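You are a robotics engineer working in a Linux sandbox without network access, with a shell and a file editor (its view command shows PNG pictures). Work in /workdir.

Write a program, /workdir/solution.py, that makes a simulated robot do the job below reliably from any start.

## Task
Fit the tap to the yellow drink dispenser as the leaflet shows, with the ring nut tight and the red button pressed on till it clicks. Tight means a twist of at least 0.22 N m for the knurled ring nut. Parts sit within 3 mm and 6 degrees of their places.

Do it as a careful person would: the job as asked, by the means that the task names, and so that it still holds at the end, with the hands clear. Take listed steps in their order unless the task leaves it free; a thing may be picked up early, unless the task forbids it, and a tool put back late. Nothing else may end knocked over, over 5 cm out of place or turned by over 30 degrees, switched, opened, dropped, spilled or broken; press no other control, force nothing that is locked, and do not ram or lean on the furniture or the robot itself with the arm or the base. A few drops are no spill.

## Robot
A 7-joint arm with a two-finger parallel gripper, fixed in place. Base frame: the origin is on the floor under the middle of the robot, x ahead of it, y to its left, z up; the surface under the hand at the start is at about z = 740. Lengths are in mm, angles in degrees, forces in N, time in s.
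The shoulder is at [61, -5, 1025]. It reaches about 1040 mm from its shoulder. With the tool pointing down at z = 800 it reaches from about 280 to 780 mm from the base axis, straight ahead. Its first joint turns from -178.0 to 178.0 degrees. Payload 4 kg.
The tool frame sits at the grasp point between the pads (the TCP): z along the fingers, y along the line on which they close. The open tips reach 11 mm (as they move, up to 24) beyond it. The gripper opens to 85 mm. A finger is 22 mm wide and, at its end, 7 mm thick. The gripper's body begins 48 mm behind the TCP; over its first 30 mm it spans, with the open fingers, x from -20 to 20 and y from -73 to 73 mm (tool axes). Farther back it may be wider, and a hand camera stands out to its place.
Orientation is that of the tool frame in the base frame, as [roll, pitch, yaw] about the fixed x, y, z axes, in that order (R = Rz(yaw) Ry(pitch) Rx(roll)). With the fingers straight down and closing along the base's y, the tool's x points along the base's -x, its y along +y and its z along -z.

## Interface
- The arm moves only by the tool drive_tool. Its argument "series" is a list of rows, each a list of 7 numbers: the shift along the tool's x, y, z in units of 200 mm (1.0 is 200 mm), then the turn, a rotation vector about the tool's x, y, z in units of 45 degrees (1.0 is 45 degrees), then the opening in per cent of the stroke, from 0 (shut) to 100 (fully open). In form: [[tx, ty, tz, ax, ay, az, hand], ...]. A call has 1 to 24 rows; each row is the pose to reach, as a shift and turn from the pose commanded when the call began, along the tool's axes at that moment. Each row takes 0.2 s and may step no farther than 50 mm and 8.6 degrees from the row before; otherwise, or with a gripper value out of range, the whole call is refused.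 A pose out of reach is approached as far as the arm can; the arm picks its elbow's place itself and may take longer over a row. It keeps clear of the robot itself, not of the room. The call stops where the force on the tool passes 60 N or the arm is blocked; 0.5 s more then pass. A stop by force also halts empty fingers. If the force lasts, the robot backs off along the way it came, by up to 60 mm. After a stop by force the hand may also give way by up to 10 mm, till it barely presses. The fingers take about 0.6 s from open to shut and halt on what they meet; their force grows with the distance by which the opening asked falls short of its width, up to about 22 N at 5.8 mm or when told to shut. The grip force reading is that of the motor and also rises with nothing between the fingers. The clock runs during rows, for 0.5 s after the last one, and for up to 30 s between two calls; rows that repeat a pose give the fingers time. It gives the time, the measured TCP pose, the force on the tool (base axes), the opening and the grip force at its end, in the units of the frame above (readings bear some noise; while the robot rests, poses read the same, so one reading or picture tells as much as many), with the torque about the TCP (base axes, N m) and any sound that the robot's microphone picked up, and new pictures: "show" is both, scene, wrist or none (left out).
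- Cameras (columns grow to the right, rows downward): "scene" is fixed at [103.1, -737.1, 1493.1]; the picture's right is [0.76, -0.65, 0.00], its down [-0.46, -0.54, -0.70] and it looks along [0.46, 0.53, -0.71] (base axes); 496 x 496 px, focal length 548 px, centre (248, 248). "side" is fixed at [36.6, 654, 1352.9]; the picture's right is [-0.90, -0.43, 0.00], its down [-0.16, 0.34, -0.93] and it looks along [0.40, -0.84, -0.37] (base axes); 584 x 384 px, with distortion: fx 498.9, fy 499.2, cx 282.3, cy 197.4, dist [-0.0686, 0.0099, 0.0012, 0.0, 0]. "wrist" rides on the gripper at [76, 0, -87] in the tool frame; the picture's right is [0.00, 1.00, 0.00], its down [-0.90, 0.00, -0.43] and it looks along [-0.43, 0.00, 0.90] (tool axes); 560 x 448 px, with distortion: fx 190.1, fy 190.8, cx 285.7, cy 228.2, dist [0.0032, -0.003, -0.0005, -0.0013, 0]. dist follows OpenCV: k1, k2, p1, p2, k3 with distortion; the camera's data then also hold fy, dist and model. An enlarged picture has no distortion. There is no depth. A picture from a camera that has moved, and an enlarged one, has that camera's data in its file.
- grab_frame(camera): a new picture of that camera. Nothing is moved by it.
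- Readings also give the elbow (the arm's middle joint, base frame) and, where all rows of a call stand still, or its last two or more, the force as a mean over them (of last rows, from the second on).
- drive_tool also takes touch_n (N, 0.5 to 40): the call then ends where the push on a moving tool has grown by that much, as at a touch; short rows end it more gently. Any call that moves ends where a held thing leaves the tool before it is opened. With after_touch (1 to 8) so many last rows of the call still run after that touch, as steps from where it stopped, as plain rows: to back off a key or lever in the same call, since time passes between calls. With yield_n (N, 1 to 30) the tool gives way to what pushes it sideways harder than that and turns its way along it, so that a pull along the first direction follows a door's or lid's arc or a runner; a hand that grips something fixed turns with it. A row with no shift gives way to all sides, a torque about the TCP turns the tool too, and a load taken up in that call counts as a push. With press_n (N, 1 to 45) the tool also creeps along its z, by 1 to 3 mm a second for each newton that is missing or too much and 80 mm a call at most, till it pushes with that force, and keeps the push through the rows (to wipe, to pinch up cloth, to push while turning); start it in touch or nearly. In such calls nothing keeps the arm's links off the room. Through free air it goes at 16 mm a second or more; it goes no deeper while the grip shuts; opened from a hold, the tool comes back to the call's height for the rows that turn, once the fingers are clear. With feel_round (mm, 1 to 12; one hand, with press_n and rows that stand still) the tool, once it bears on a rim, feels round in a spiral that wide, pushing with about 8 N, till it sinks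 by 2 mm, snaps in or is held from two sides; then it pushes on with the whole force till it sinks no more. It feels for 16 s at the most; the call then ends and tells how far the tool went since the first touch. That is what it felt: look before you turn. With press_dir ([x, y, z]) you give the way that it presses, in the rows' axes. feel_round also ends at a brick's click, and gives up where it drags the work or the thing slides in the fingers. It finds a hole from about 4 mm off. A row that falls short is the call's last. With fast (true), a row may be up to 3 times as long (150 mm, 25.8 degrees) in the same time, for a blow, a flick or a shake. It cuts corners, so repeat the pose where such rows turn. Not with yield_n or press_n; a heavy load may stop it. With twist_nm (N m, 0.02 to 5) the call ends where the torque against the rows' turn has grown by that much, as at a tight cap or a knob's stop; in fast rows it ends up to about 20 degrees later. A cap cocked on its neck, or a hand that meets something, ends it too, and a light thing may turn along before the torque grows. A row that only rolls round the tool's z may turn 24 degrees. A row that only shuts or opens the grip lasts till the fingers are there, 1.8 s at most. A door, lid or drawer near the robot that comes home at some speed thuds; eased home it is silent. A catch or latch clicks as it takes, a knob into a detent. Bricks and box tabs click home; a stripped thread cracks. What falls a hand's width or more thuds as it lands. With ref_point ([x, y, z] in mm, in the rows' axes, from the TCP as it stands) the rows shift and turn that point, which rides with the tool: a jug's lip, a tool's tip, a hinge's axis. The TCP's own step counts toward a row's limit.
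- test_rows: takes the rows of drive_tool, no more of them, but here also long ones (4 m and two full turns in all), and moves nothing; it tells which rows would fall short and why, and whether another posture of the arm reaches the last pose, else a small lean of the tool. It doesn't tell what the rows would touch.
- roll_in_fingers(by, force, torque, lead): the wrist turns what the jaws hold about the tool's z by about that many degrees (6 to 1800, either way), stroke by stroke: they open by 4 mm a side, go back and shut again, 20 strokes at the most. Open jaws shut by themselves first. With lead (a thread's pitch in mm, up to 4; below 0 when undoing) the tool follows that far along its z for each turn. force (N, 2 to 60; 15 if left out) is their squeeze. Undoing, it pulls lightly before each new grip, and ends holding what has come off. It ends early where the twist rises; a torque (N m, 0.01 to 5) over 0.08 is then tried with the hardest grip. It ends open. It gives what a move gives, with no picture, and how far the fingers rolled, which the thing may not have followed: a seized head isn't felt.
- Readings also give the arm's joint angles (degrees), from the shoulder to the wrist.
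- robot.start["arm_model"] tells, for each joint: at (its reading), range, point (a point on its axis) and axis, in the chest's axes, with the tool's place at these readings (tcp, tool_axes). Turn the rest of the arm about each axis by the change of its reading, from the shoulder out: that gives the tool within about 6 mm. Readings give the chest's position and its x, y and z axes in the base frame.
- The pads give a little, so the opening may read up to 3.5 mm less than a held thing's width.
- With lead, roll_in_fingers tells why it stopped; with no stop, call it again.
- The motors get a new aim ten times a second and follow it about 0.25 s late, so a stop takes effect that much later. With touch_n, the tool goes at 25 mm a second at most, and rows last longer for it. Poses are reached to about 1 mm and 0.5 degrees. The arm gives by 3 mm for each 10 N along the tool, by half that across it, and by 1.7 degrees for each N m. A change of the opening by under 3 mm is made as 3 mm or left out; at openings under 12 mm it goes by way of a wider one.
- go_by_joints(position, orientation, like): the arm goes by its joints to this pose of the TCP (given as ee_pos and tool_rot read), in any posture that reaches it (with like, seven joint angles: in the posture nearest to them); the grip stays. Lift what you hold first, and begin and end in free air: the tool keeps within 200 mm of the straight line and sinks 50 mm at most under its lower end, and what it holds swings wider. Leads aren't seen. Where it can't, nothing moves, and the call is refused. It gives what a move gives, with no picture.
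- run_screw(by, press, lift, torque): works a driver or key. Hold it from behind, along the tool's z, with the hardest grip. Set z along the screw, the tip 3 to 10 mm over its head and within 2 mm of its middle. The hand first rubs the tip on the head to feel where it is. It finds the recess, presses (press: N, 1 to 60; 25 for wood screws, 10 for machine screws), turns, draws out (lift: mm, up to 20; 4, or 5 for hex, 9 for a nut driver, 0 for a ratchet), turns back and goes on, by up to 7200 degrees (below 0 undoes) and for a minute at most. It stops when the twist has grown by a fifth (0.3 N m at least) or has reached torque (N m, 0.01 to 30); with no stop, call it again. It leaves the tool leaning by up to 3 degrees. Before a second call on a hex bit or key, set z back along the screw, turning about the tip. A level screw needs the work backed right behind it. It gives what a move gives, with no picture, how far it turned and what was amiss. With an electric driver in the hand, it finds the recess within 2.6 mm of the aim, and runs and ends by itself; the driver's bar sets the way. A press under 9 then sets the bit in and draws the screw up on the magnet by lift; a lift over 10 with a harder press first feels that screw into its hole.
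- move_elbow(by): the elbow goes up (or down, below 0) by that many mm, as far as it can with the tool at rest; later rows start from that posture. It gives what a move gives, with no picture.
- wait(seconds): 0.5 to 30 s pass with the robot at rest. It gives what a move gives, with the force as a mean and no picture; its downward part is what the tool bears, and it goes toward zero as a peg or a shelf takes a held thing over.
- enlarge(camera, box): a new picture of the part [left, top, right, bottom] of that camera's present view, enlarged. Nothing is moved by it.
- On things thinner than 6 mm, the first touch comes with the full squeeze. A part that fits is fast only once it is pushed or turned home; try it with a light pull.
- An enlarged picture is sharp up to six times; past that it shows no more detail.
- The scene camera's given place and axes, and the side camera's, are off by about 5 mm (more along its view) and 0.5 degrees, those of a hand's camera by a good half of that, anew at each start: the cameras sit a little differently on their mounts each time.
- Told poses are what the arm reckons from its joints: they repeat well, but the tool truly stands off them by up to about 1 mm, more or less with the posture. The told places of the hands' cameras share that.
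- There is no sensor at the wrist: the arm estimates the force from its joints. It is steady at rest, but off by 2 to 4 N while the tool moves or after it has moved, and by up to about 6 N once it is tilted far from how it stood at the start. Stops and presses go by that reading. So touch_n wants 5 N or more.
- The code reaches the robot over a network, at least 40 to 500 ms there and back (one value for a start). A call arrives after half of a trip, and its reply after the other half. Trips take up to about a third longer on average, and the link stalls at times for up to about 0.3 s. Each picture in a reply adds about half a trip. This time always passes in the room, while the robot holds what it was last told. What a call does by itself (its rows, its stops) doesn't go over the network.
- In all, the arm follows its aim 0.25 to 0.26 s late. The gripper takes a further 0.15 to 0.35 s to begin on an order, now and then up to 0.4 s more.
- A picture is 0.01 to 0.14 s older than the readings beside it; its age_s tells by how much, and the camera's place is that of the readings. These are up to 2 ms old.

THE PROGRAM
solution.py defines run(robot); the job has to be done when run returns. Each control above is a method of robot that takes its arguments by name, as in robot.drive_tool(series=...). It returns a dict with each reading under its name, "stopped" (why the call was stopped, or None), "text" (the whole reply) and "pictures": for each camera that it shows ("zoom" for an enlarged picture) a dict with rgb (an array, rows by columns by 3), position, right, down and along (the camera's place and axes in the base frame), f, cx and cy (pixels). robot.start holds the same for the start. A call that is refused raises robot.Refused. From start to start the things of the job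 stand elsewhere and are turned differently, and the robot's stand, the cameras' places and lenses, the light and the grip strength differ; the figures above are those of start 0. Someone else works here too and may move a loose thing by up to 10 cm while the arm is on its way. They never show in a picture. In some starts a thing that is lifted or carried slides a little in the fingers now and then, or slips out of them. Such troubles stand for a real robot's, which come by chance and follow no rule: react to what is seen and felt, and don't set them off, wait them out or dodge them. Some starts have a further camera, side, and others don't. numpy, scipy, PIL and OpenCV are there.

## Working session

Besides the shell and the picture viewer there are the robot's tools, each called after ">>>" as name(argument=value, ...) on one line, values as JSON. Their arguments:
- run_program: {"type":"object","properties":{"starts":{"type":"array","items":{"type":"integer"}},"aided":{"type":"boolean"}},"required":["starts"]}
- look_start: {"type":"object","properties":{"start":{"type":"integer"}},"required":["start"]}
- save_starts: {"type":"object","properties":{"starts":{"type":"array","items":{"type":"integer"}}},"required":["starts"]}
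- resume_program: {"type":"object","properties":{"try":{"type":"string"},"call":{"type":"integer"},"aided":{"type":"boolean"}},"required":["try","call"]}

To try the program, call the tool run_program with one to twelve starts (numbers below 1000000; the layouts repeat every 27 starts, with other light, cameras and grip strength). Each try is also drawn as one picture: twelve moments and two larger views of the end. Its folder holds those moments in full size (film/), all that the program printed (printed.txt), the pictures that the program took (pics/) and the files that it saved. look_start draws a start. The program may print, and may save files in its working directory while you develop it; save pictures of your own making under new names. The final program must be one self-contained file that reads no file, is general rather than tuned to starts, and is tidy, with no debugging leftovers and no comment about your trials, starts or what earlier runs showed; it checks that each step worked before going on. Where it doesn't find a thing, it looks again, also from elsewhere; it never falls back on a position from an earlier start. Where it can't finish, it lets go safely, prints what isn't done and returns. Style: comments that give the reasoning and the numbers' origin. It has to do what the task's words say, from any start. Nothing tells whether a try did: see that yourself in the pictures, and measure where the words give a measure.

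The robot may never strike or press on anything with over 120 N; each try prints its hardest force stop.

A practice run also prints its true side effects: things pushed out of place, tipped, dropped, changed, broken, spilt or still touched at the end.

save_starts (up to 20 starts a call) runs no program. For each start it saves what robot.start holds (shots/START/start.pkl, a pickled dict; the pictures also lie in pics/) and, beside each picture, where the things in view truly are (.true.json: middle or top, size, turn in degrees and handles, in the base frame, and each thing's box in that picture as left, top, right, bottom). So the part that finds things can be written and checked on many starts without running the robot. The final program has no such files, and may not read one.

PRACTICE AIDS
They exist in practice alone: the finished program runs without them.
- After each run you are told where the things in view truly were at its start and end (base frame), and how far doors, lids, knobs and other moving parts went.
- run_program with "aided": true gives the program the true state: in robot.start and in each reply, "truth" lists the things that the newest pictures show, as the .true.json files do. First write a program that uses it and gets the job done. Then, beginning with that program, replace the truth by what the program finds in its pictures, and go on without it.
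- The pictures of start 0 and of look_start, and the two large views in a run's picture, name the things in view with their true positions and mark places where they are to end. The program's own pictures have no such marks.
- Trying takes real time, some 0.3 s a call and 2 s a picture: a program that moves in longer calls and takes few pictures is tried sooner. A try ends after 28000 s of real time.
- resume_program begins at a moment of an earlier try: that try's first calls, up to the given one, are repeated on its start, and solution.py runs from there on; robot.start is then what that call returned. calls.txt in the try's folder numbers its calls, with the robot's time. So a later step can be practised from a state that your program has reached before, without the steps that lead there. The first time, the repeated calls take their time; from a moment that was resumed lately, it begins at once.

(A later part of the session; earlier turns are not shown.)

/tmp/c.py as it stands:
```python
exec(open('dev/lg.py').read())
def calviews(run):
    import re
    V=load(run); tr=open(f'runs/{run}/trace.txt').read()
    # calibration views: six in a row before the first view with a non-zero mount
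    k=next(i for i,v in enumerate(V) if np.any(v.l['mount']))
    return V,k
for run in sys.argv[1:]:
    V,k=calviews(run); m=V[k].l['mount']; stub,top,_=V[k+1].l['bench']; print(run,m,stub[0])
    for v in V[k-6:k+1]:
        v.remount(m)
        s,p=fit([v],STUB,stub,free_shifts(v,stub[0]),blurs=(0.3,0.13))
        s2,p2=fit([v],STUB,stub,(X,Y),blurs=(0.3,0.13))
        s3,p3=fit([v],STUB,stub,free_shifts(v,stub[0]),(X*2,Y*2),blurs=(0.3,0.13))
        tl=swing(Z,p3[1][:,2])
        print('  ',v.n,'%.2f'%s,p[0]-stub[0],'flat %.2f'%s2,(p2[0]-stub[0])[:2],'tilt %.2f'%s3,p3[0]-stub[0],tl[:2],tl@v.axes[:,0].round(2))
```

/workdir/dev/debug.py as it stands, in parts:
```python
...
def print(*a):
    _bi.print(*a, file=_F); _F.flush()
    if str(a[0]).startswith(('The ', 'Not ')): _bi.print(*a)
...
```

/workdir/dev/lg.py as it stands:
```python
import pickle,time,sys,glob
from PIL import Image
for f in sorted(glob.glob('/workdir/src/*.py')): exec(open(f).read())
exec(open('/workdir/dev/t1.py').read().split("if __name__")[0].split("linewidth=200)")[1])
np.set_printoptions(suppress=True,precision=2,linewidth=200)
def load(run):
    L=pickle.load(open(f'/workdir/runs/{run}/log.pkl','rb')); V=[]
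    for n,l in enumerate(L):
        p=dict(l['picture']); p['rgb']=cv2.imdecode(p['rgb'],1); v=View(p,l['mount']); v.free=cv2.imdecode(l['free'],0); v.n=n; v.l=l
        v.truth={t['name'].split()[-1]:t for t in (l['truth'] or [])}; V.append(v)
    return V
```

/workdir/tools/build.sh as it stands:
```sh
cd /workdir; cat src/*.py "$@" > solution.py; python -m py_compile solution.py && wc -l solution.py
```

View /workdir/runs/044_start142/film.png

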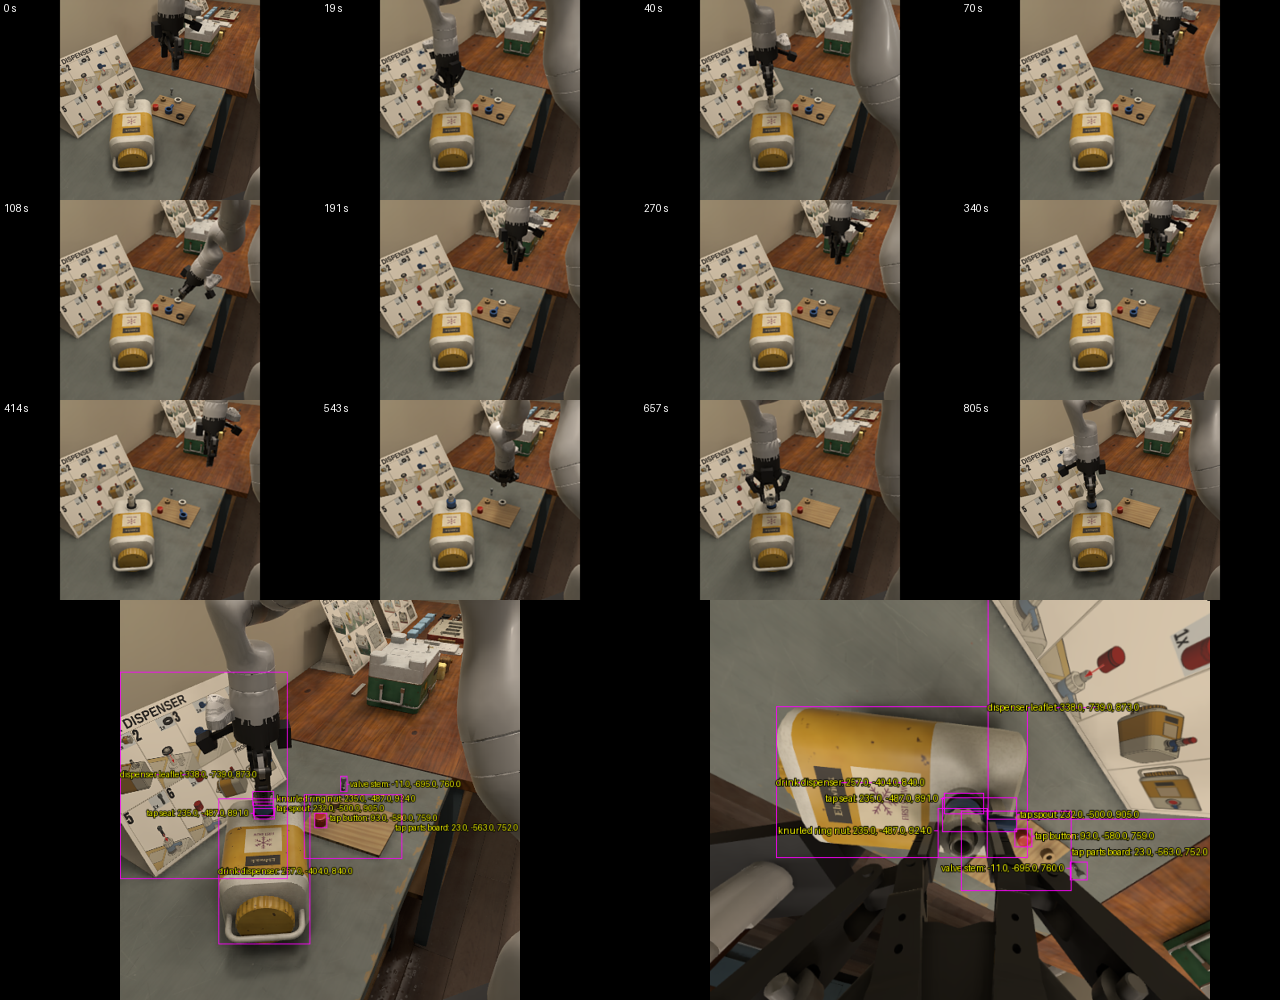

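```bash
cd /workdir && for s in 140 142 144 145 149 162; do echo == $s; grep -E "< (confirm|choose_push|search)|> push|drive 18 " runs/044_start$s/trace.txt | cut -c1-170 | grep -v "< search" | head -24; done
```

```text
== 140
  < confirm True [ 107.44 -589.66  747.3 ] axis [0. 0. 1.]
  > push seal #38
  < choose_push [ 109.73 -585.69  777.11] [ 134.23 -543.25  777.11] [-34.85 -14.86 -21.34]
      #46 drive 18 119.4 [133.6, -543.1, 777.4] [-179.9, -25.9, -120.0] F [1.1, -1.6, -1.4] Tz 0.1 w 0.0 36.2 j7 -44.9
  < confirm True [ 126.27 -555.69  747.08] axis [0.32 0.3  0.9 ]
  < confirm True [ 143.03 -638.39  747.3 ] axis [0. 0. 1.]
  > push spout #91
  < choose_push [ 140.72 -634.42  789.11] [ 116.22 -591.99  789.11] [-157.25   10.05  -23.98]
      #99 drive 18 284.4 [117.2, -590.5, 788.5] [179.9, 25.7, 119.8] F [-0.2, 0.4, -0.8] Tz 0.16 w 0.0 36.5 j7 -85.8
  < confirm True [ 119.98 -597.02  747.3 ] axis [0. 0. 1.]
      #128 drive 18 394.2 [324.1, -569.9, 921.6] [-179.8, -0.1, -89.1] F [0.3, -0.5, 1.9] Tz -0.15 w 34.0 44.8 j7 -14.8
  < confirm True [   3.49 -709.61  739.3 ] axis [0. 0. 1.]
  > push ring nut #140
  < choose_push [  -0.48 -707.31  775.11] [ -42.92 -682.81  775.11] [-115.11   23.54  -11.03]
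      #148 drive 18 451.6 [-41.8, -682.6, 776.1] [-179.7, 25.9, 149.9] F [0.3, -2.6, 0.9] Tz 0.0 w 0.0 35.8 j7 -74.7
  < confirm True [ -35.67 -686.82  739.3 ] axis [0. 0. 1.]
  < confirm True [  74.82 -765.78  739.3 ] axis [0. 0. 1.]
  < confirm True [ 191.98 -677.59  747.3 ] axis [0. 0. 1.]
  > push button #357
  < choose_push [ 208.95 -694.56  789.67] [ 174.3  -659.91  789.67] [-57.1   0.   -0. ]
== 142
  < confirm True [  20.79 -516.9   748.07] axis [0. 0. 1.]
  > push seal #36
  < choose_push [  18.49 -512.92  777.87] [  -6.01 -470.49  777.87] [-145.37   14.77  -21.39]
      #44 drive 18 121.0 [-6.2, -470.7, 783.2] [-179.9, 26.3, 120.1] F [0.7, -1.4, 8.0] Tz 0.06 w 0.0 22.4 j7 -51.2
      #47 drive 18 128.0 [-72.1, -492.3, 1040.7] [179.9, 0.0, -165.0] F [0.8, 1.1, 0.3] Tz 0.11 w 85.1 0.1 j7 -51.9
  < confirm True [   2.95 -487.45  748.07] axis [0. 0. 1.]
  < confirm True [ -29.36 -529.31  748.07] axis [0. 0. 1.]
  < confirm True [  42.99 -541.5   748.07] axis [0. 0. 1.]
  > push spout #106
  < choose_push [  39.73 -538.26  789.87] [   5.09 -503.62  789.87] [-132.84   19.06  -17.68]
      #114 drive 18 381.2 [5.6, -502.9, 788.8] [179.9, 26.2, 134.8] F [-0.4, 0.2, -1.3] Tz 0.09 w 0.0 21.0 j7 -59.6
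  < confirm True [  10.52 -509.11  748.07] axis [0. 0. 1.]
      #145 drive 18 493.8 [237.0, -486.1, 922.1] [-179.8, -0.2, -104.2] F [-0.9, 0.7, 2.7] Tz 0.07 w 33.9 28.1 j7 -33.0
  < confirm True [ -26.96 -599.9   748.07] axis [0. 0. 1.]
  > push ring nut #157
  < choose_push [ -24.67 -595.92  783.87] [  -0.17 -553.48  783.87] [-21.92  -9.7  -24.12]
      #165 drive 18 555.9 [0.0, -553.1, 784.1] [179.8, -26.0, -120.1] F [-0.3, 0.4, -1.3] Tz 0.03 w 0.0 19.8 j7 -35.6
  < confirm True [  -4.57 -560.14  748.07] axis [0. 0. 1.]
== 144
  < confirm True [ 385.14 -296.14  748.57] axis [0. 0. 1.]
  > push seal #38
  < choose_push [ 381.89 -299.38  778.37] [ 347.24 -334.03  778.37] [-92.08  25.98  -0.95]
      #46 drive 18 109.5 [349.6, -332.2, 781.7] [-179.7, 26.3, -134.7] F [5.2, 3.0, 8.5] Tz 0.15 w 0.0 18.9 j7 -44.2
  < confirm True [ 356.94 -323.88  748.57] axis [0. 0. 1.]
  < confirm True [ 420.35 -329.73  748.57] axis [0. 0. 1.]
  > push spout #93
  < choose_push [ 422.18 -331.57  790.37] [ 387.53 -296.92  790.37] [-2.53  1.15 25.97]
      #101 drive 18 273.3 [387.7, -295.7, 790.0] [-180.0, 26.2, -45.1] F [1.5, -2.3, 4.4] Tz 0.2 w 0.0 13.4 j7 -9.3
  < confirm True [ 389.2  -297.74  748.57] axis [0. 0. 1.]
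      #136 drive 18 385.5 [517.3, -128.3, 923.4] [179.9, -0.8, -46.6] F [-1.2, -0.4, 7.3] Tz 0.39 w 34.0 24.1 j7 -40.3
  < confirm True [ 393.39 -464.57  740.57] axis [0. 0. 1.]
  > push ring nut #148
  < choose_push [ 390.14 -467.81  776.37] [ 355.49 -502.46  776.37] [-80.22  25.62   4.42]
      #156 drive 18 438.0 [357.2, -502.2, 779.7] [-179.8, 26.0, -134.5] F [2.2, 1.9, 5.7] Tz 0.03 w 0.0 14.2 j7 -53.9
  < confirm True [ 364.46 -494.97  740.57] axis [0. 0. 1.]
      #180 drive 18 534.0 [474.4, -84.3, 978.5] [179.8, 0.8, -46.1] F [0.8, -0.4, 2.1] Tz 0.04 w 36.0 24.0 j7 -38.0
      #293 drive 18 692.9 [518.3, -129.0, 943.7] [-179.8, -0.2, 129.2] F [0.6, 0.1, 2.5] Tz 0.03 w 47.9 0.1 j7 122.5
  < confirm True [ 498.97 -471.22  740.57] axis [0. 0. 1.]
      #345 drive 18 772.0 [480.0, -80.7, 1008.6] [-179.5, 0.3, -52.1] F [-1.2, 0.4, 1.2] Tz 0.3 w 14.8 23.6 j7 -36.7
  < confirm True [ 488.51 -374.64  748.57] axis [0. 0. 1.]
  > push button #365
  < choose_push [ 512.76 -388.64  790.93] [ 470.32 -364.14  790.93] [10.64  0.   -0.  ]
== 145
  < confirm True [  92.33 -520.31  748.2 ] axis [0. 0. 1.]
  > push seal #38
  < choose_push [  88.36 -518.02  778.  ] [  45.92 -493.52  778.  ] [-123.14   21.77  -14.22]
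      #46 drive 18 112.3 [46.8, -492.4, 777.7] [-179.9, 25.7, 150.0] F [0.3, -0.6, -1.2] Tz -0.1 w 0.0 24.5 j7 -48.5
  < confirm True [  62.72 -504.38  751.63] axis [-0.33  0.35  0.88]
  < confirm True [ 174.13 -561.57  748.2 ] axis [0. 0. 1.]
  < confirm True [ 128.87 -568.57  748.2 ] axis [0. 0. 1.]
  > push spout #117
  < choose_push [ 125.62 -565.34  790.  ] [  90.97 -530.69  790.  ] [-141.63   16.14  -20.38]
      #125 drive 18 438.5 [91.3, -530.4, 790.1] [-179.8, 26.3, 135.1] F [0.5, -1.0, -1.7] Tz -0.05 w 0.0 22.6 j7 -65.6
  < confirm True [  97.2  -536.94  748.2 ] axis [0. 0. 1.]
      #156 drive 18 546.6 [321.9, -553.5, 924.6] [-179.8, -0.7, -48.6] F [-0.4, 1.5, 3.2] Tz -0.09 w 33.6 32.3 j7 15.5
  < confirm True [   2.23 -659.97  740.2 ] axis [0. 0. 1.]
  > push ring nut #169
  < choose_push [  -1.02 -656.72  776.  ] [ -35.67 -622.07  776.  ] [-129.7    20.    -16.61]
      #177 drive 18 603.2 [-35.6, -621.8, 776.2] [-179.8, 26.0, 135.0] F [0.5, -0.4, -2.7] Tz 0.15 w 0.0 25.4 j7 -76.5
  < confirm True [ -30.32 -628.32  740.2 ] axis [0. 0. 1.]
== 149
  < confirm True [ 197.97 -554.89  748.25] axis [0. 0. 1.]
  > push seal #65
  < choose_push [ 200.26 -550.92  778.06] [ 224.76 -508.48  778.06] [135.72 -18.15 -18.61]
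      #74 drive 18 190.8 [225.8, -510.2, 781.7] [179.9, 26.3, 59.6] F [-1.2, -4.8, 7.1] Tz -0.13 w 0.0 28.8 j7 72.9
  < confirm True [ 219.32 -519.82  748.25] axis [0. 0. 1.]
  < confirm False
  < confirm True [ 171.3  -581.2   748.25] axis [0. 0. 1.]
  > push spout #134
  < choose_push [ 174.54 -577.94  790.06] [ 209.19 -543.3   790.06] [123.79 -21.61 -14.46]
      #143 drive 18 455.3 [210.0, -542.8, 790.2] [-180.0, 25.7, 44.9] F [1.3, -3.2, 1.7] Tz -0.33 w 0.0 31.0 j7 72.5
  < confirm True [ 205.04 -547.69  748.25] axis [0. 0. 1.]
      #181 drive 18 587.2 [464.0, -556.6, 924.5] [-179.9, -5.9, -101.7] F [0.4, -0.6, 4.2] Tz 0.07 w 32.8 38.9 j7 -45.6
  < confirm True [ 159.86 -785.79  740.25] axis [0. 0. 1.]
  > push ring nut #193
  < choose_push [ 159.86 -781.2   776.06] [ 159.86 -732.2   776.06] [ -7.28  -3.3  -25.79]
      #201 drive 18 653.5 [160.5, -732.0, 778.5] [-179.9, -26.3, -90.0] F [0.0, -4.1, 3.0] Tz -0.04 w 0.0 31.1 j7 -2.5
  < confirm True [ 160.27 -741.28  740.25] axis [0. 0. 1.]
== 162
  < confirm True [ 433.89 -383.4   747.74] axis [0. 0. 1.]
  > push seal #63
  < choose_push [ 430.65 -386.65  777.54] [ 396.   -421.3   777.54] [-88.77  25.99   0.56]
      #71 drive 18 152.3 [395.7, -420.0, 777.7] [-179.8, 26.0, -135.1] F [1.1, 2.4, -2.4] Tz -0.04 w 0.0 28.4 j7 -41.7
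  < confirm True [ 401.03 -414.54  747.74] axis [0. 0. 1.]
  < confirm True [ 457.18 -400.91  747.74] axis [0. 0. 1.]
  < confirm True [ 491.   -410.81  747.74] axis [0. 0. 1.]
  > push spout #144
  < choose_push [ 487.02 -408.53  789.54] [ 444.59 -384.03  789.54] [ 13.75   6.18 -25.26]
      #152 drive 18 434.8 [444.2, -382.9, 790.5] [179.9, -26.0, -29.9] F [1.2, -1.0, -4.0] Tz -0.04 w 0.0 31.3 j7 44.5
      #155 drive 18 441.1 [417.1, -448.1, 1040.2] [-179.7, -0.1, -116.2] F [0.6, 0.6, -0.7] Tz -0.15 w 85.1 0.1 j7 -54.4
  < confirm True [ 450.75 -386.91  747.74] axis [0. 0. 1.]
      #182 drive 18 539.1 [631.7, -193.0, 922.6] [179.9, -0.4, -46.6] F [-1.1, -0.1, 1.7] Tz 0.15 w 34.0 39.0 j7 -22.7
  < confirm True [ 496.54 -560.61  739.74] axis [0. 0. 1.]
  > push ring nut #194
  < choose_push [ 493.95 -560.61  775.54] [ 542.95 -560.61  775.54] [ 52.27  20.56 -15.91]
      #202 drive 18 592.2 [543.3, -559.7, 776.0] [-179.8, -26.1, 0.1] F [0.1, 0.6, -0.2] Tz -0.19 w 0.0 27.8 j7 74.1
  < confirm True [ 541.2  -559.61  739.74] axis [0. 0. 1.]
      #218 drive 18 678.6 [541.8, -557.9, 1026.7] [171.0, 12.9, 81.4] F [0.4, -0.5, -2.7] Tz -0.05 w 48.5 0.0 j7 130.9
```

```bash
cd /workdir && echo "_CAP=2400" > /tmp/c.py && sh tools/build.sh /tmp/c.py dev/debug.py
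```

```text
1710 solution.py
```

>>> run_program(starts=[163,164,165,166,167,168,169,170,171,172,173,174], aided=true)

```text
start 163: the program ran to its end; ended at 685 s after 352 calls; force stops 0; side effects: none; picture: runs/045_start163/film.png
truly, at the start (base frame, mm): drink dispenser middle [287.0, -403.0, 840.0], turned 119.0 degrees; tap seal middle [100.0, -521.0, 752.0], turned -133.0 degrees; tap spout middle [129.0, -578.0, 758.0], turned -133.0 degrees; valve stem middle [-25.0, -644.0, 760.0], turned -115.0 degrees; knurled ring nut middle [26.0, -706.0, 747.0], turned -168.0 degrees; tap button middle [167.0, -611.0, 759.0], turned 141.0 degrees
truly, at the end (base frame, mm): drink dispenser middle [287.0, -403.0, 840.0], turned 119.0 degrees; tap seal middle [246.0, -328.0, 891.0], turned 137.0 degrees; tap spout middle [239.0, -316.0, 905.0], turned 119.0 degrees; valve stem middle [246.0, -328.0, 930.0], turned 169.0 degrees; knurled ring nut middle [246.0, -328.0, 922.0], turned -92.0 degrees; tap button middle [246.0, -328.0, 944.0], turned -128.0 degrees; tap parts board middle [119.0, -591.0, 752.0], turned -133.0 degrees
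truly, parts that move: brown mailer front wall turns from 90 (shut) to 0 (open) degrees: 0 at the start, 0 to 0 on the way, 0 at the end; brown mailer right front ear turns from 90 (shut) to 0 (open) degrees: -0 at the start, -0 to -0 on the way, -0 at the end; brown mailer left front ear turns from 90 (shut) to 0 (open) degrees: -0 at the start, -0 to -0 on the way, -0 at the end
The tap is fitted.
ok ok ok ok ok
END real 707 s, 352 calls, 73 looks

start 164: the program ran to its end; ended at 619 s after 351 calls; force stops 0; side effects: none; picture: runs/045_start164/film.png
truly, at the start (base frame, mm): drink dispenser middle [521.0, -163.0, 840.0], turned -80.0 degrees; tap seal middle [433.0, -402.0, 752.0], turned -90.0 degrees; tap spout middle [493.0, -424.0, 758.0], turned -90.0 degrees; valve stem middle [520.0, -545.0, 760.0], turned -39.0 degrees; knurled ring nut middle [453.0, -513.0, 755.0], turned 94.0 degrees; tap button middle [564.0, -435.0, 759.0], turned 8.0 degrees; tap parts board middle [495.0, -440.0, 752.0], turned -90.0 degrees
truly, at the end (base frame, mm): drink dispenser middle [528.0, -164.0, 840.0], turned -86.0 degrees; tap seal middle [534.0, -249.0, 891.0], turned -37.0 degrees; tap spout middle [533.0, -263.0, 905.0], turned -87.0 degrees; valve stem middle [533.0, -250.0, 930.0], turned -166.0 degrees; knurled ring nut middle [533.0, -249.0, 922.0], turned -53.0 degrees; tap button middle [533.0, -249.0, 944.0], turned -128.0 degrees; dispenser leaflet middle [794.0, -205.0, 873.0], turned -83.0 degrees; tap parts board middle [495.0, -440.0, 752.0], turned -90.0 degrees
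The tap is fitted.
ok ok ok ok ok
END real 649 s, 351 calls, 72 looks

start 165: the program ran to its end; ended at 608 s after 379 calls; force stops 0; side effects: none; picture: runs/045_start165/film.png
truly, at the start (base frame, mm): drink dispenser middle [345.0, -409.0, 840.0], turned -133.0 degrees; tap seal middle [105.0, -617.0, 752.0], turned -132.0 degrees; tap spout middle [184.0, -576.0, 758.0], turned 38.0 degrees; valve stem middle [31.0, -719.0, 760.0], turned 68.0 degrees; knurled ring nut middle [87.0, -752.0, 747.0], turned 36.0 degrees; tap button middle [214.0, -641.0, 759.0], turned -135.0 degrees
truly, at the end (base frame, mm): drink dispenser middle [350.0, -414.0, 840.0], turned -136.0 degrees; tap seal middle [288.0, -473.0, 891.0], turned 82.0 degrees; tap spout middle [278.0, -483.0, 905.0], turned -137.0 degrees; valve stem middle [287.0, -473.0, 930.0], turned -79.0 degrees; knurled ring nut middle [288.0, -473.0, 922.0], turned 91.0 degrees; tap button middle [288.0, -473.0, 944.0], turned 74.0 degrees; dispenser leaflet middle [529.0, -723.0, 873.0], turned -148.0 degrees; tap parts board middle [145.0, -626.0, 752.0], turned -135.0 degrees
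The tap is fitted.
ok ok ok ok ok
END real 674 s, 379 calls, 76 looks

start 166: the program ran to its end; ended at 746 s after 369 calls; force stops 0; side effects: none; picture: runs/045_start166/film.png
truly, at the start (base frame, mm): drink dispenser middle [319.0, -415.0, 840.0], turned -76.0 degrees; tap seal middle [140.0, -538.0, 752.0], turned -137.0 degrees; tap spout middle [165.0, -597.0, 758.0], turned -137.0 degrees; valve stem middle [76.0, -689.0, 760.0], turned 27.0 degrees; knurled ring nut middle [82.0, -767.0, 747.0], turned -33.0 degrees; tap button middle [224.0, -626.0, 759.0], turned -137.0 degrees; tap parts board middle [155.0, -609.0, 752.0], turned -137.0 degrees
truly, at the end (base frame, mm): drink dispenser middle [360.0, -501.0, 840.0], turned -78.0 degrees; tap seal middle [379.0, -585.0, 891.0], turned 136.0 degrees; tap spout middle [382.0, -599.0, 905.0], turned -78.0 degrees; valve stem middle [379.0, -585.0, 930.0], turned -50.0 degrees; knurled ring nut middle [378.0, -584.0, 922.0], turned -4.0 degrees; tap button middle [378.0, -584.0, 944.0], turned -44.0 degrees; dispenser leaflet middle [439.0, -754.0, 873.0], turned -147.0 degrees; tap parts board middle [155.0, -609.0, 752.0], turned -137.0 degrees
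truly, parts that move: brown mailer right front ear turns from 90 (shut) to 0 (open) degrees: -0 at the start, -0 to -0 on the way, -0 at the end; brown mailer front wall turns from 90 (shut) to 0 (open) degrees: 0 at the start, 0 to 0 on the way, 0 at the end; brown mailer left front ear turns from 90 (shut) to 0 (open) degrees: -0 at the start, -0 to -0 on the way, -0 at the end
The tap is fitted.
ok ok ok ok ok
END real 735 s, 369 calls, 77 looks

start 167: the program ran to its end; ended at 619 s after 375 calls; force stops 0; side effects: none; picture: runs/045_start167/film.png
truly, at the start (base frame, mm): drink dispenser middle [322.0, -486.0, 840.0], turned -89.0 degrees; tap seal middle [107.0, -590.0, 752.0], turned -136.0 degrees; tap spout middle [133.0, -648.0, 758.0], turned -136.0 degrees; valve stem middle [74.0, -766.0, 760.0], turned 31.0 degrees; knurled ring nut middle [3.0, -709.0, 747.0], turned -90.0 degrees; tap button middle [191.0, -678.0, 759.0], turned -136.0 degrees
truly, at the end (base frame, mm): drink dispenser middle [383.0, -467.0, 840.0], turned -89.0 degrees; tap seal middle [383.0, -553.0, 891.0], turned 125.0 degrees; tap spout middle [384.0, -566.0, 905.0], turned -90.0 degrees; valve stem middle [384.0, -552.0, 930.0], turned 2.0 degrees; knurled ring nut middle [384.0, -552.0, 922.0], turned -2.0 degrees; tap button middle [384.0, -552.0, 944.0], turned 125.0 degrees; dispenser leaflet middle [486.0, -754.0, 873.0], turned -133.0 degrees
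The tap is fitted.
ok ok ok ok ok
END real 697 s, 375 calls, 82 looks

start 168: the program ran to its end; ended at 577 s after 347 calls; force stops 0; side effects: none; picture: runs/045_start168/film.png
truly, at the start (base frame, mm): drink dispenser middle [526.0, -170.0, 840.0], turned -128.0 degrees; tap seal middle [394.0, -384.0, 752.0], turned -88.0 degrees; tap spout middle [455.0, -403.0, 758.0], turned -88.0 degrees; valve stem middle [419.0, -548.0, 760.0], turned -129.0 degrees; knurled ring nut middle [489.0, -552.0, 747.0], turned 100.0 degrees; tap button middle [514.0, -415.0, 759.0], turned 77.0 degrees
truly, at the end (base frame, mm): drink dispenser middle [527.0, -169.0, 840.0], turned -128.0 degrees; tap seal middle [474.0, -237.0, 891.0], turned -77.0 degrees; tap spout middle [465.0, -247.0, 905.0], turned -128.0 degrees; valve stem middle [473.0, -237.0, 930.0], turned 72.0 degrees; knurled ring nut middle [474.0, -236.0, 922.0], turned -78.0 degrees; tap button middle [474.0, -236.0, 944.0], turned -121.0 degrees; dispenser leaflet middle [818.0, -219.0, 873.0], turned -86.0 degrees; tap parts board middle [458.0, -419.0, 752.0], turned -88.0 degrees
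The tap is fitted.
ok ok ok ok ok
END real 644 s, 347 calls, 72 looks

start 169: the program ran to its end; ended at 597 s after 361 calls; force stops 0; side effects: none; picture: runs/045_start169/film.png
truly, at the start (base frame, mm): drink dispenser middle [258.0, -404.0, 840.0], turned -105.0 degrees; tap seal middle [21.0, -516.0, 752.0], turned -136.0 degrees; tap spout middle [47.0, -575.0, 758.0], turned -136.0 degrees; valve stem middle [-11.0, -695.0, 760.0], turned 13.0 degrees; knurled ring nut middle [-14.0, -623.0, 755.0], turned 144.0 degrees; tap button middle [105.0, -605.0, 759.0], turned -136.0 degrees
truly, at the end (base frame, mm): drink dispenser middle [259.0, -406.0, 840.0], turned -105.0 degrees; tap seal middle [237.0, -489.0, 891.0], turned 126.0 degrees; tap spout middle [234.0, -503.0, 905.0], turned -103.0 degrees; valve stem middle [238.0, -489.0, 930.0], turned 98.0 degrees; knurled ring nut middle [237.0, -489.0, 922.0], turned -156.0 degrees; tap button middle [237.0, -489.0, 944.0], turned 109.0 degrees; dispenser leaflet middle [338.0, -739.0, 873.0], turned -144.0 degrees; tap parts board middle [36.0, -587.0, 752.0], turned -136.0 degrees
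The tap is fitted.
pick! ok ok ok ok ok
END real 696 s, 361 calls, 77 looks

start 170: the program ran to its end; ended at 709 s after 350 calls; force stops 0; side effects: none; picture: runs/045_start170/film.png
truly, at the start (base frame, mm): drink dispenser middle [334.0, -447.0, 840.0], turned 146.0 degrees; tap seal middle [134.0, -555.0, 752.0], turned -139.0 degrees; tap spout middle [157.0, -615.0, 758.0], turned -139.0 degrees; valve stem middle [5.0, -676.0, 760.0], turned -32.0 degrees; knurled ring nut middle [44.0, -724.0, 747.0], turned 147.0 degrees; tap button middle [214.0, -647.0, 759.0], turned -139.0 degrees; tap parts board middle [146.0, -627.0, 752.0], turned -139.0 degrees
truly, at the end (base frame, mm): drink dispenser middle [333.0, -449.0, 840.0], turned 145.0 degrees; tap seal middle [263.0, -401.0, 891.0], turned -3.0 degrees; tap spout middle [251.0, -393.0, 905.0], turned 145.0 degrees; valve stem middle [262.0, -401.0, 930.0], turned -56.0 degrees; knurled ring nut middle [263.0, -401.0, 922.0], turned 88.0 degrees; tap button middle [263.0, -401.0, 944.0], turned -4.0 degrees; dispenser leaflet middle [562.0, -663.0, 873.0], turned -142.0 degrees; tap parts board middle [146.0, -627.0, 752.0], turned -139.0 degrees
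truly, parts that move: brown mailer front wall turns from 90 (shut) to 0 (open) degrees: 0 at the start, 0 to 0 on the way, 0 at the end; brown mailer right front ear turns from 90 (shut) to 0 (open) degrees: -0 at the start, -0 to -0 on the way, -0 at the end; brown mailer right inner wall turns from 90 (shut) to 0 (open) degrees: 0 at the start, 0 to 0 on the way, 0 at the end; brown mailer right outer wall turns from 90 (shut) to 0 (open) degrees: -0 at the start, -0 to -0 on the way, -0 at the end; brown mailer left front ear turns from 90 (shut) to 0 (open) degrees: -0 at the start, -0 to -0 on the way, -0 at the end; brown mailer left outer wall turns from 90 (shut) to 0 (open) degrees: -0 at the start, -0 to -0 on the way, -0 at the end
The tap is fitted.
ok ok ok ok ok
END real 722 s, 350 calls, 74 looks

start 171: the program ran to its end; ended at 766 s after 390 calls; force stops 0; side effects: none; picture: runs/045_start171/film.png
truly, at the start (base frame, mm): drink dispenser middle [459.0, -67.0, 840.0], turned -47.0 degrees; tap seal middle [385.0, -296.0, 752.0], turned -95.0 degrees; tap spout middle [443.0, -323.0, 758.0], turned -95.0 degrees; valve stem middle [499.0, -471.0, 760.0], turned -106.0 degrees; knurled ring nut middle [393.0, -464.0, 747.0], turned 60.0 degrees; tap button middle [509.0, -357.0, 759.0], turned 126.0 degrees
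truly, at the end (base frame, mm): drink dispenser middle [416.0, -91.0, 840.0], turned -53.0 degrees; tap seal middle [467.0, -160.0, 891.0], turned -7.0 degrees; tap spout middle [476.0, -171.0, 905.0], turned -54.0 degrees; valve stem middle [467.0, -160.0, 930.0], turned 161.0 degrees; knurled ring nut middle [467.0, -160.0, 922.0], turned -87.0 degrees; tap button middle [467.0, -160.0, 944.0], turned 17.0 degrees; tap parts board middle [444.0, -339.0, 752.0], turned -95.0 degrees; dispenser leaflet middle [772.0, -144.0, 873.0], turned -92.0 degrees
truly, parts that move: brown mailer right outer wall turns from 90 (shut) to 0 (open) degrees: -0 at the start, -0 to -0 on the way, -0 at the end; brown mailer right front ear turns from 90 (shut) to 0 (open) degrees: -0 at the start, -0 to -0 on the way, -0 at the end; brown mailer right inner wall turns from 90 (shut) to 0 (open) degrees: 0 at the start, 0 to 0 on the way, 0 at the end; brown mailer front wall turns from 90 (shut) to 0 (open) degrees: 0 at the start, 0 to 0 on the way, 0 at the end; brown mailer left front ear turns from 90 (shut) to 0 (open) degrees: -0 at the start, -0 to -0 on the way, -0 at the end; brown mailer left outer wall turns from 90 (shut) to 0 (open) degrees: -0 at the start, -0 to -0 on the way, -0 at the end
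The tap is fitted.
ok ok pick place! ok ok ok
END real 930 s, 390 calls, 89 looks

start 172: the program ran to its end; ended at 1636 s after 541 calls; force stops 0; side effects: none; picture: runs/045_start172/film.png
truly, at the start (base frame, mm): drink dispenser middle [265.0, -489.0, 840.0], turned -48.0 degrees; tap seal middle [93.0, -520.0, 752.0], turned -135.0 degrees; tap spout middle [119.0, -578.0, 758.0], turned -135.0 degrees; valve stem middle [38.0, -692.0, 760.0], turned -136.0 degrees; knurled ring nut middle [3.0, -659.0, 747.0], turned -46.0 degrees; tap button middle [165.0, -622.0, 759.0], turned 172.0 degrees; tap parts board middle [109.0, -590.0, 752.0], turned -135.0 degrees
truly, at the end (base frame, mm): drink dispenser middle [266.0, -488.0, 840.0], turned -49.0 degrees; tap seal middle [321.0, -553.0, 891.0], turned -4.0 degrees; tap spout middle [330.0, -564.0, 905.0], turned -50.0 degrees; valve stem middle [322.0, -553.0, 930.0], turned 159.0 degrees; knurled ring nut middle [321.0, -553.0, 922.0], turned 83.0 degrees; tap button middle [175.0, -674.0, 756.0], turned 62.0 degrees
truly, parts that move: brown mailer right front ear turns from 90 (shut) to 0 (open) degrees: -0 at the start, -0 to -0 on the way, -0 at the end; brown mailer front wall turns from 90 (shut) to 0 (open) degrees: 0 at the start, 0 to 0 on the way, 0 at the end; brown mailer left front ear turns from 90 (shut) to 0 (open) degrees: -0 at the start, -0 to -0 on the way, -0 at the end
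Not finished: the button is not to be seen. Still to be fitted: button.
ok ok ok ok pick place! on_stub! pick! on_stub!
END real 1443 s, 541 calls, 154 looks

start 173: the program ran to its end; ended at 574 s after 344 calls; force stops 0; side effects: none; picture: runs/045_start173/film.png
truly, at the start (base frame, mm): drink dispenser middle [432.0, -95.0, 840.0], turned -80.0 degrees; tap seal middle [400.0, -352.0, 752.0], turned -91.0 degrees; tap spout middle [460.0, -375.0, 758.0], turned -91.0 degrees; valve stem middle [448.0, -434.0, 768.0], turned 157.0 degrees; knurled ring nut middle [440.0, -512.0, 747.0], turned -114.0 degrees; tap button middle [513.0, -368.0, 759.0], turned -139.0 degrees; tap parts board middle [461.0, -392.0, 752.0], turned -91.0 degrees
truly, at the end (base frame, mm): drink dispenser middle [434.0, -96.0, 840.0], turned -82.0 degrees; tap seal middle [447.0, -180.0, 891.0], turned 139.0 degrees; tap spout middle [449.0, -194.0, 905.0], turned -84.0 degrees; valve stem middle [447.0, -181.0, 930.0], turned 25.0 degrees; knurled ring nut middle [446.0, -181.0, 922.0], turned 111.0 degrees; tap button middle [446.0, -181.0, 944.0], turned -92.0 degrees; dispenser leaflet middle [745.0, -113.0, 873.0], turned -72.0 degrees; tap parts board middle [461.0, -391.0, 752.0], turned -91.0 degrees
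The tap is fitted.
ok ok ok ok ok
END real 670 s, 344 calls, 72 looks

start 174: the program ran to its end; ended at 795 s after 398 calls; force stops 0; side effects: none; picture: runs/045_start174/film.png
truly, at the start (base frame, mm): drink dispenser middle [371.0, -460.0, 840.0], turned 122.0 degrees; tap seal middle [213.0, -540.0, 752.0], turned 106.0 degrees; tap spout middle [164.0, -603.0, 758.0], turned 88.0 degrees; valve stem middle [230.0, -694.0, 768.0], turned -135.0 degrees; knurled ring nut middle [148.0, -732.0, 747.0], turned 174.0 degrees; tap button middle [285.0, -641.0, 759.0], turned -135.0 degrees
truly, at the end (base frame, mm): drink dispenser middle [457.0, -496.0, 840.0], turned 120.0 degrees; tap seal middle [415.0, -422.0, 891.0], turned -158.0 degrees; tap spout middle [408.0, -411.0, 905.0], turned 120.0 degrees; valve stem middle [415.0, -423.0, 930.0], turned 28.0 degrees; knurled ring nut middle [414.0, -423.0, 922.0], turned 102.0 degrees; tap button middle [414.0, -423.0, 944.0], turned -55.0 degrees; dispenser leaflet middle [610.0, -698.0, 873.0], turned -129.0 degrees; tap parts board middle [216.0, -626.0, 752.0], turned -135.0 degrees
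The tap is fitted.
ok ok ok pick place! on_stub! ok ok
END real 775 s, 398 calls, 89 looks
```

```bash
cd /workdir && grep -n "" runs/045_start172/trace.txt | awk -F: '$1>0' | grep -A400 "> fit_part button" | grep -v "#[0-9]* drive\|    fit " | cut -c1-170 | head -230
```

```text
536:  > fit_part button valve stem #297
537:  > pick button #297
538:  > search button  #297
539:  > confirm button  #297
542:    spot [61, 62] button 0.90@0[ 165 -622  760]
543:  < confirm True [ 164.77 -621.61  748.13] axis [0. 0. 1.]
544:  < search True [ 164.77 -621.61  748.13] axis [0. 0. 1.]
545:  > choose_grasp button #301
546:  < choose_grasp [ 164.77 -621.61  780.13] polar [-92.07   0.    -0.  ] pitch 0
547:  > hover button #301
551:  < hover True
552:    spot [63] holder 0.72@0[ 123 -658  756]
557:  > choose_grasp button #306
558:  < choose_grasp [ 164.86 -621.34  780.1 ] polar [-92.08   0.    -0.  ] pitch 0
559:  > take button #306
566:  > inspect button #312
570:  < inspect True [ 0.2  -0.06 31.84] axis [ 0. -0. -1.] x [-0.99 -0.13 -0.  ] n 4
571:  < take True
572:  < pick True
573:  > place button #313
575:  > inspect button #314
576:  < inspect False
577:  < place False
579:  > on_stub button #315
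583:  > measure_stub  #320
585:  < measure_stub True [ 321.35 -552.47  940.13] -49.3 
595:  > measure_stub  #325
597:  < measure_stub True [ 320.96 -552.7   940.13] -49.3 
604:  < on_stub None
605:  > pick button #325
606:  > search button  #325
613:    spot [72] button 0.67@0[ 172 -673  760] 0.62@180[ 181 -678  752] 0.36@90[ 172 -676  762]
614:  > confirm button  #334
618:    spot [73, 74, 75] button 0.50@0[ 178 -675  752] 0.49@180[ 177 -675  752] 0.48@177[ 177 -675  750]
619:  < confirm False
628:    spot [81] button 0.35@180[ 541 -604  760] 0.33@90[ 544 -607  762]
632:    spot [83] button 0.34@0[-236 -521  752] 0.30@90[-234 -528  762] 0.27@180[-237 -517  760]
634:    spot [84] button 0.30@90[-145 -766  754]
649:    spot [92] button 0.84@0[ 178 -676  752] 0.74@180[ 178 -676  752] 0.35@90[ 177 -675  754]
650:  > confirm button  #383
654:    spot [93, 94, 95] button 0.49@0[ 178 -676  752] 0.49@176[ 177 -675  751] 0.48@180[ 177 -676  752]
655:  < confirm False
662:    spot [100] button 0.38@90[-177 -726  762]
665:    spot [101] button 0.41@90[ 539 -632  754] 0.38@180[ 540 -633  752] 0.36@0[ 541 -628  752]
670:    spot [104] button 0.22@90[-154 -757  754]
679:  < search False
680:  < pick False
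681:  > on_stub button #423
686:  > measure_stub  #429
688:  < measure_stub True [ 321.36 -552.62  940.13] -49.3 
698:  > measure_stub  #434
700:  < measure_stub True [ 321.05 -552.47  940.13] -49.3 
707:  < on_stub None
708:  > pick button #434
709:  > search button  #434
715:    spot [117] button 0.30@90[ 187 -669  762]
719:    spot [119] button 0.57@0[ 170 -673  760] 0.47@180[ 177 -676  752] 0.45@90[ 173 -674  762]
720:  > confirm button  #448
724:    spot [120, 121, 122] button 0.51@0[ 178 -676  752] 0.49@180[ 177 -676  752] 0.48@177[ 177 -675  750]
725:  < confirm False
726:    spot [119] button 0.35@0[ 185 -681  752]
728:    spot [123] button 0.35@180[ 541 -604  760] 0.29@90[ 541 -606  754]
739:    spot [128] button 0.34@0[-236 -519  760] 0.27@90[-235 -526  762] 0.26@180[-236 -521  752]
744:    spot [130] button 0.30@90[-144 -767  754]
755:    spot [135] button 0.27@90[ 237 -547  898]
757:    spot [136] button 0.43@90[ 183 -668  754]
758:  > confirm button  #494
763:    spot [137, 138, 139] button 0.50@175[ 177 -675  751] 0.49@0[ 178 -676  752] 0.48@180[ 177 -676  752]
764:  < confirm False
769:    spot [142] button 0.34@90[ 176 -681  762]
771:    spot [143] button 0.40@90[ 540 -627  762] 0.36@0[ 541 -629  752] 0.36@180[ 540 -633  752]
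778:    spot [146] button 0.25@180[-179 -720  752] 0.24@0[-181 -720  752]
787:    spot [150] button 0.22@90[-155 -756  762]
794:  < search False
795:Not finished: the button is not to be seen. Still to be fitted: button.
796:  > withdraw button #540
798:  < withdraw None
```

View /workdir/runs/045_start172/film.png

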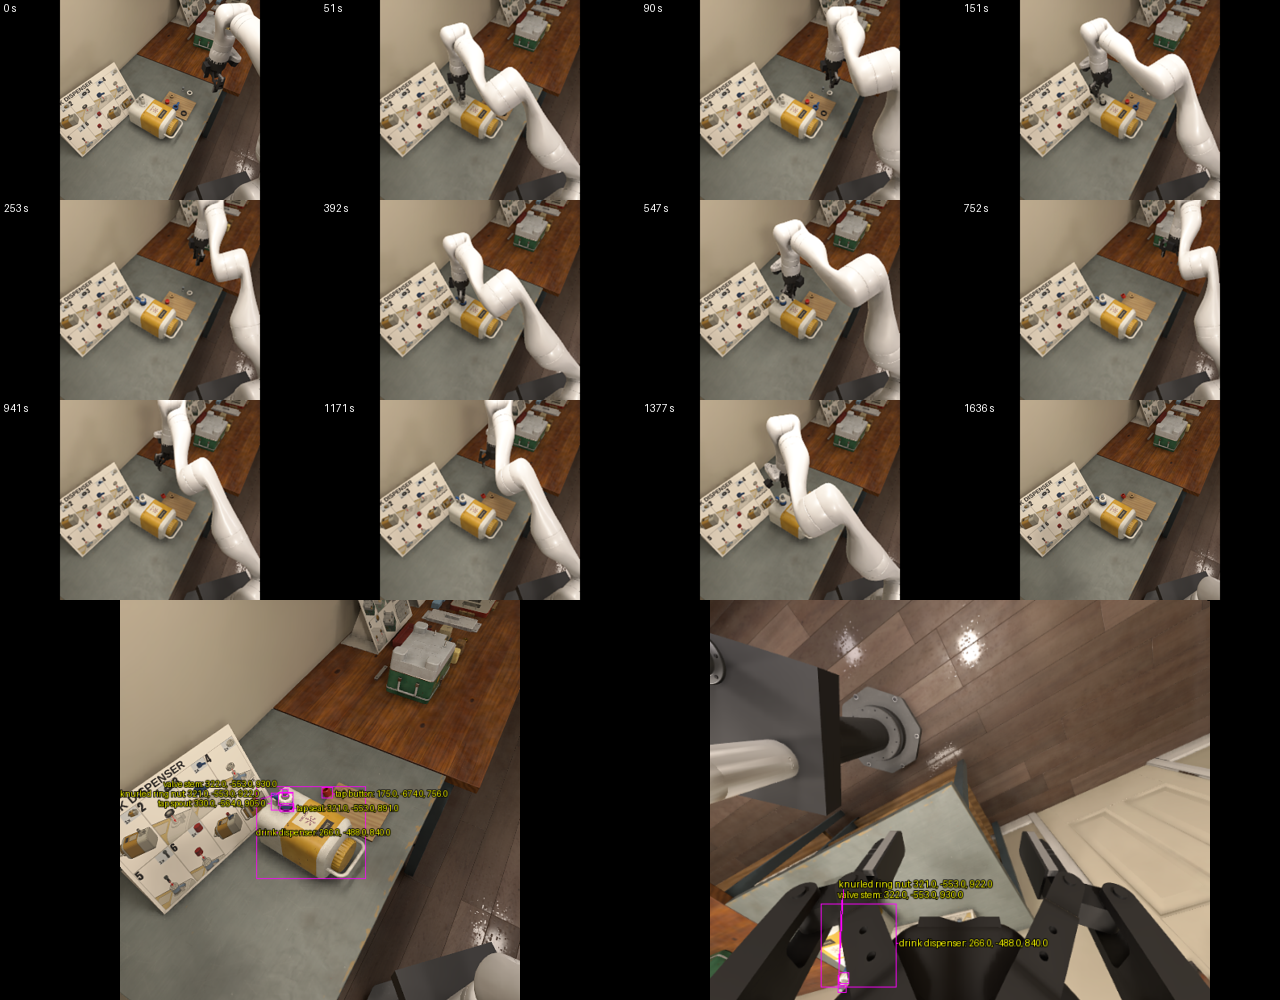

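```bash
cd /workdir && cat dev/lg.py dev/t30.py; python - <<'E'
import sys; sys.path.insert(0,'dev')
import pickle
L=pickle.load(open('runs/045_start172/log.pkl','rb'))
for k in (72,73,74,75,92,93):
    print(k,[t for t in L[k]['truth'] or [] if 'button' in t['name'] or 'board' in t['name']])
E
```

```text
import pickle,time,sys,glob
from PIL import Image
for f in sorted(glob.glob('/workdir/src/*.py')): exec(open(f).read())
exec(open('/workdir/dev/t1.py').read().split("if __name__")[0].split("linewidth=200)")[1])
np.set_printoptions(suppress=True,precision=2,linewidth=200)
def load(run):
    L=pickle.load(open(f'/workdir/runs/{run}/log.pkl','rb')); V=[]
    for n,l in enumerate(L):
        p=dict(l['picture']); p['rgb']=cv2.imdecode(p['rgb'],1); v=View(p,l['mount']); v.free=cv2.imdecode(l['free'],0); v.n=n; v.l=l
        v.truth={t['name'].split()[-1]:t for t in (l['truth'] or [])}; V.append(v)
    return V
import pickle,sys,cv2,numpy as np
from PIL import Image
def sheet(items,name):
    ims=[]
    for run,k in items:
        L=pickle.load(open(f'runs/{run}/log.pkl','rb'))
        im=cv2.imdecode(L[k]['picture']['rgb'],1); fr=cv2.imdecode(L[k]['free'],0)
        e=cv2.Canny(fr*255,50,100)>0; im[e]=(255,0,255)
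        im=cv2.resize(im,(420,336)); cv2.putText(im,f'{run[-3:]} {k}',(4,14),0,.5,(255,255,0),1); ims.append(im)
    ims+=[ims[0]*0]*(-len(ims)%4)
    Image.fromarray(np.vstack([np.hstack(ims[i:i+4]) for i in range(0,len(ims),4)])).save(name)
if __name__=='__main__':
    sheet([('041_start147',k) for k in (27,28,29,30,42,43,44,45)],'pics/w1.png')
72 [{'name': 'tap button', 'centre': [175.0, -674.0, 756.0], 'size': [27.0, 27.0, 23.0], 'yaw': 62.0, 'tilt': 150, 'foot_top_z': [737.0, 774.0]}, {'name': 'tap parts board', 'centre': [109.0, -591.0, 752.0], 'size': [150.0, 190.0, 24.0], 'yaw': -135.0, 'tilt': 0, 'foot_top_z': [740.0, 764.0]}]
73 [{'name': 'tap button', 'centre': [175.0, -674.0, 756.0], 'size': [27.0, 27.0, 23.0], 'yaw': 62.0, 'tilt': 150, 'foot_top_z': [737.0, 774.0]}, {'name': 'tap parts board', 'centre': [109.0, -591.0, 752.0], 'size': [150.0, 190.0, 24.0], 'yaw': -135.0, 'tilt': 0, 'foot_top_z': [740.0, 764.0]}]
74 [{'name': 'tap button', 'centre': [175.0, -674.0, 756.0], 'size': [27.0, 27.0, 23.0], 'yaw': 62.0, 'tilt': 150, 'foot_top_z': [737.0, 774.0]}, {'name': 'tap parts board', 'centre': [109.0, -591.0, 752.0], 'size': [150.0, 190.0, 24.0], 'yaw': -135.0, 'tilt': 0, 'foot_top_z': [740.0, 764.0]}]
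75 [{'name': 'tap button', 'centre': [175.0, -674.0, 756.0], 'size': [27.0, 27.0, 23.0], 'yaw': 62.0, 'tilt': 150, 'foot_top_z': [737.0, 774.0]}, {'name': 'tap parts board', 'centre': [109.0, -591.0, 752.0], 'size': [150.0, 190.0, 24.0], 'yaw': -135.0, 'tilt': 0, 'foot_top_z': [740.0, 764.0]}]
92 [{'name': 'tap button', 'centre': [175.0, -674.0, 756.0], 'size': [27.0, 27.0, 23.0], 'yaw': 62.0, 'tilt': 150, 'foot_top_z': [737.0, 774.0]}, {'name': 'tap parts board', 'centre': [109.0, -591.0, 752.0], 'size': [150.0, 190.0, 24.0], 'yaw': -135.0, 'tilt': 0, 'foot_top_z': [740.0, 764.0]}]
93 [{'name': 'tap button', 'centre': [175.0, -674.0, 756.0], 'size': [27.0, 27.0, 23.0], 'yaw': 62.0, 'tilt': 150, 'foot_top_z': [737.0, 774.0]}, {'name': 'tap parts board', 'centre': [109.0, -591.0, 752.0], 'size': [150.0, 190.0, 24.0], 'yaw': -135.0, 'tilt': 0, 'foot_top_z': [740.0, 764.0]}]
```

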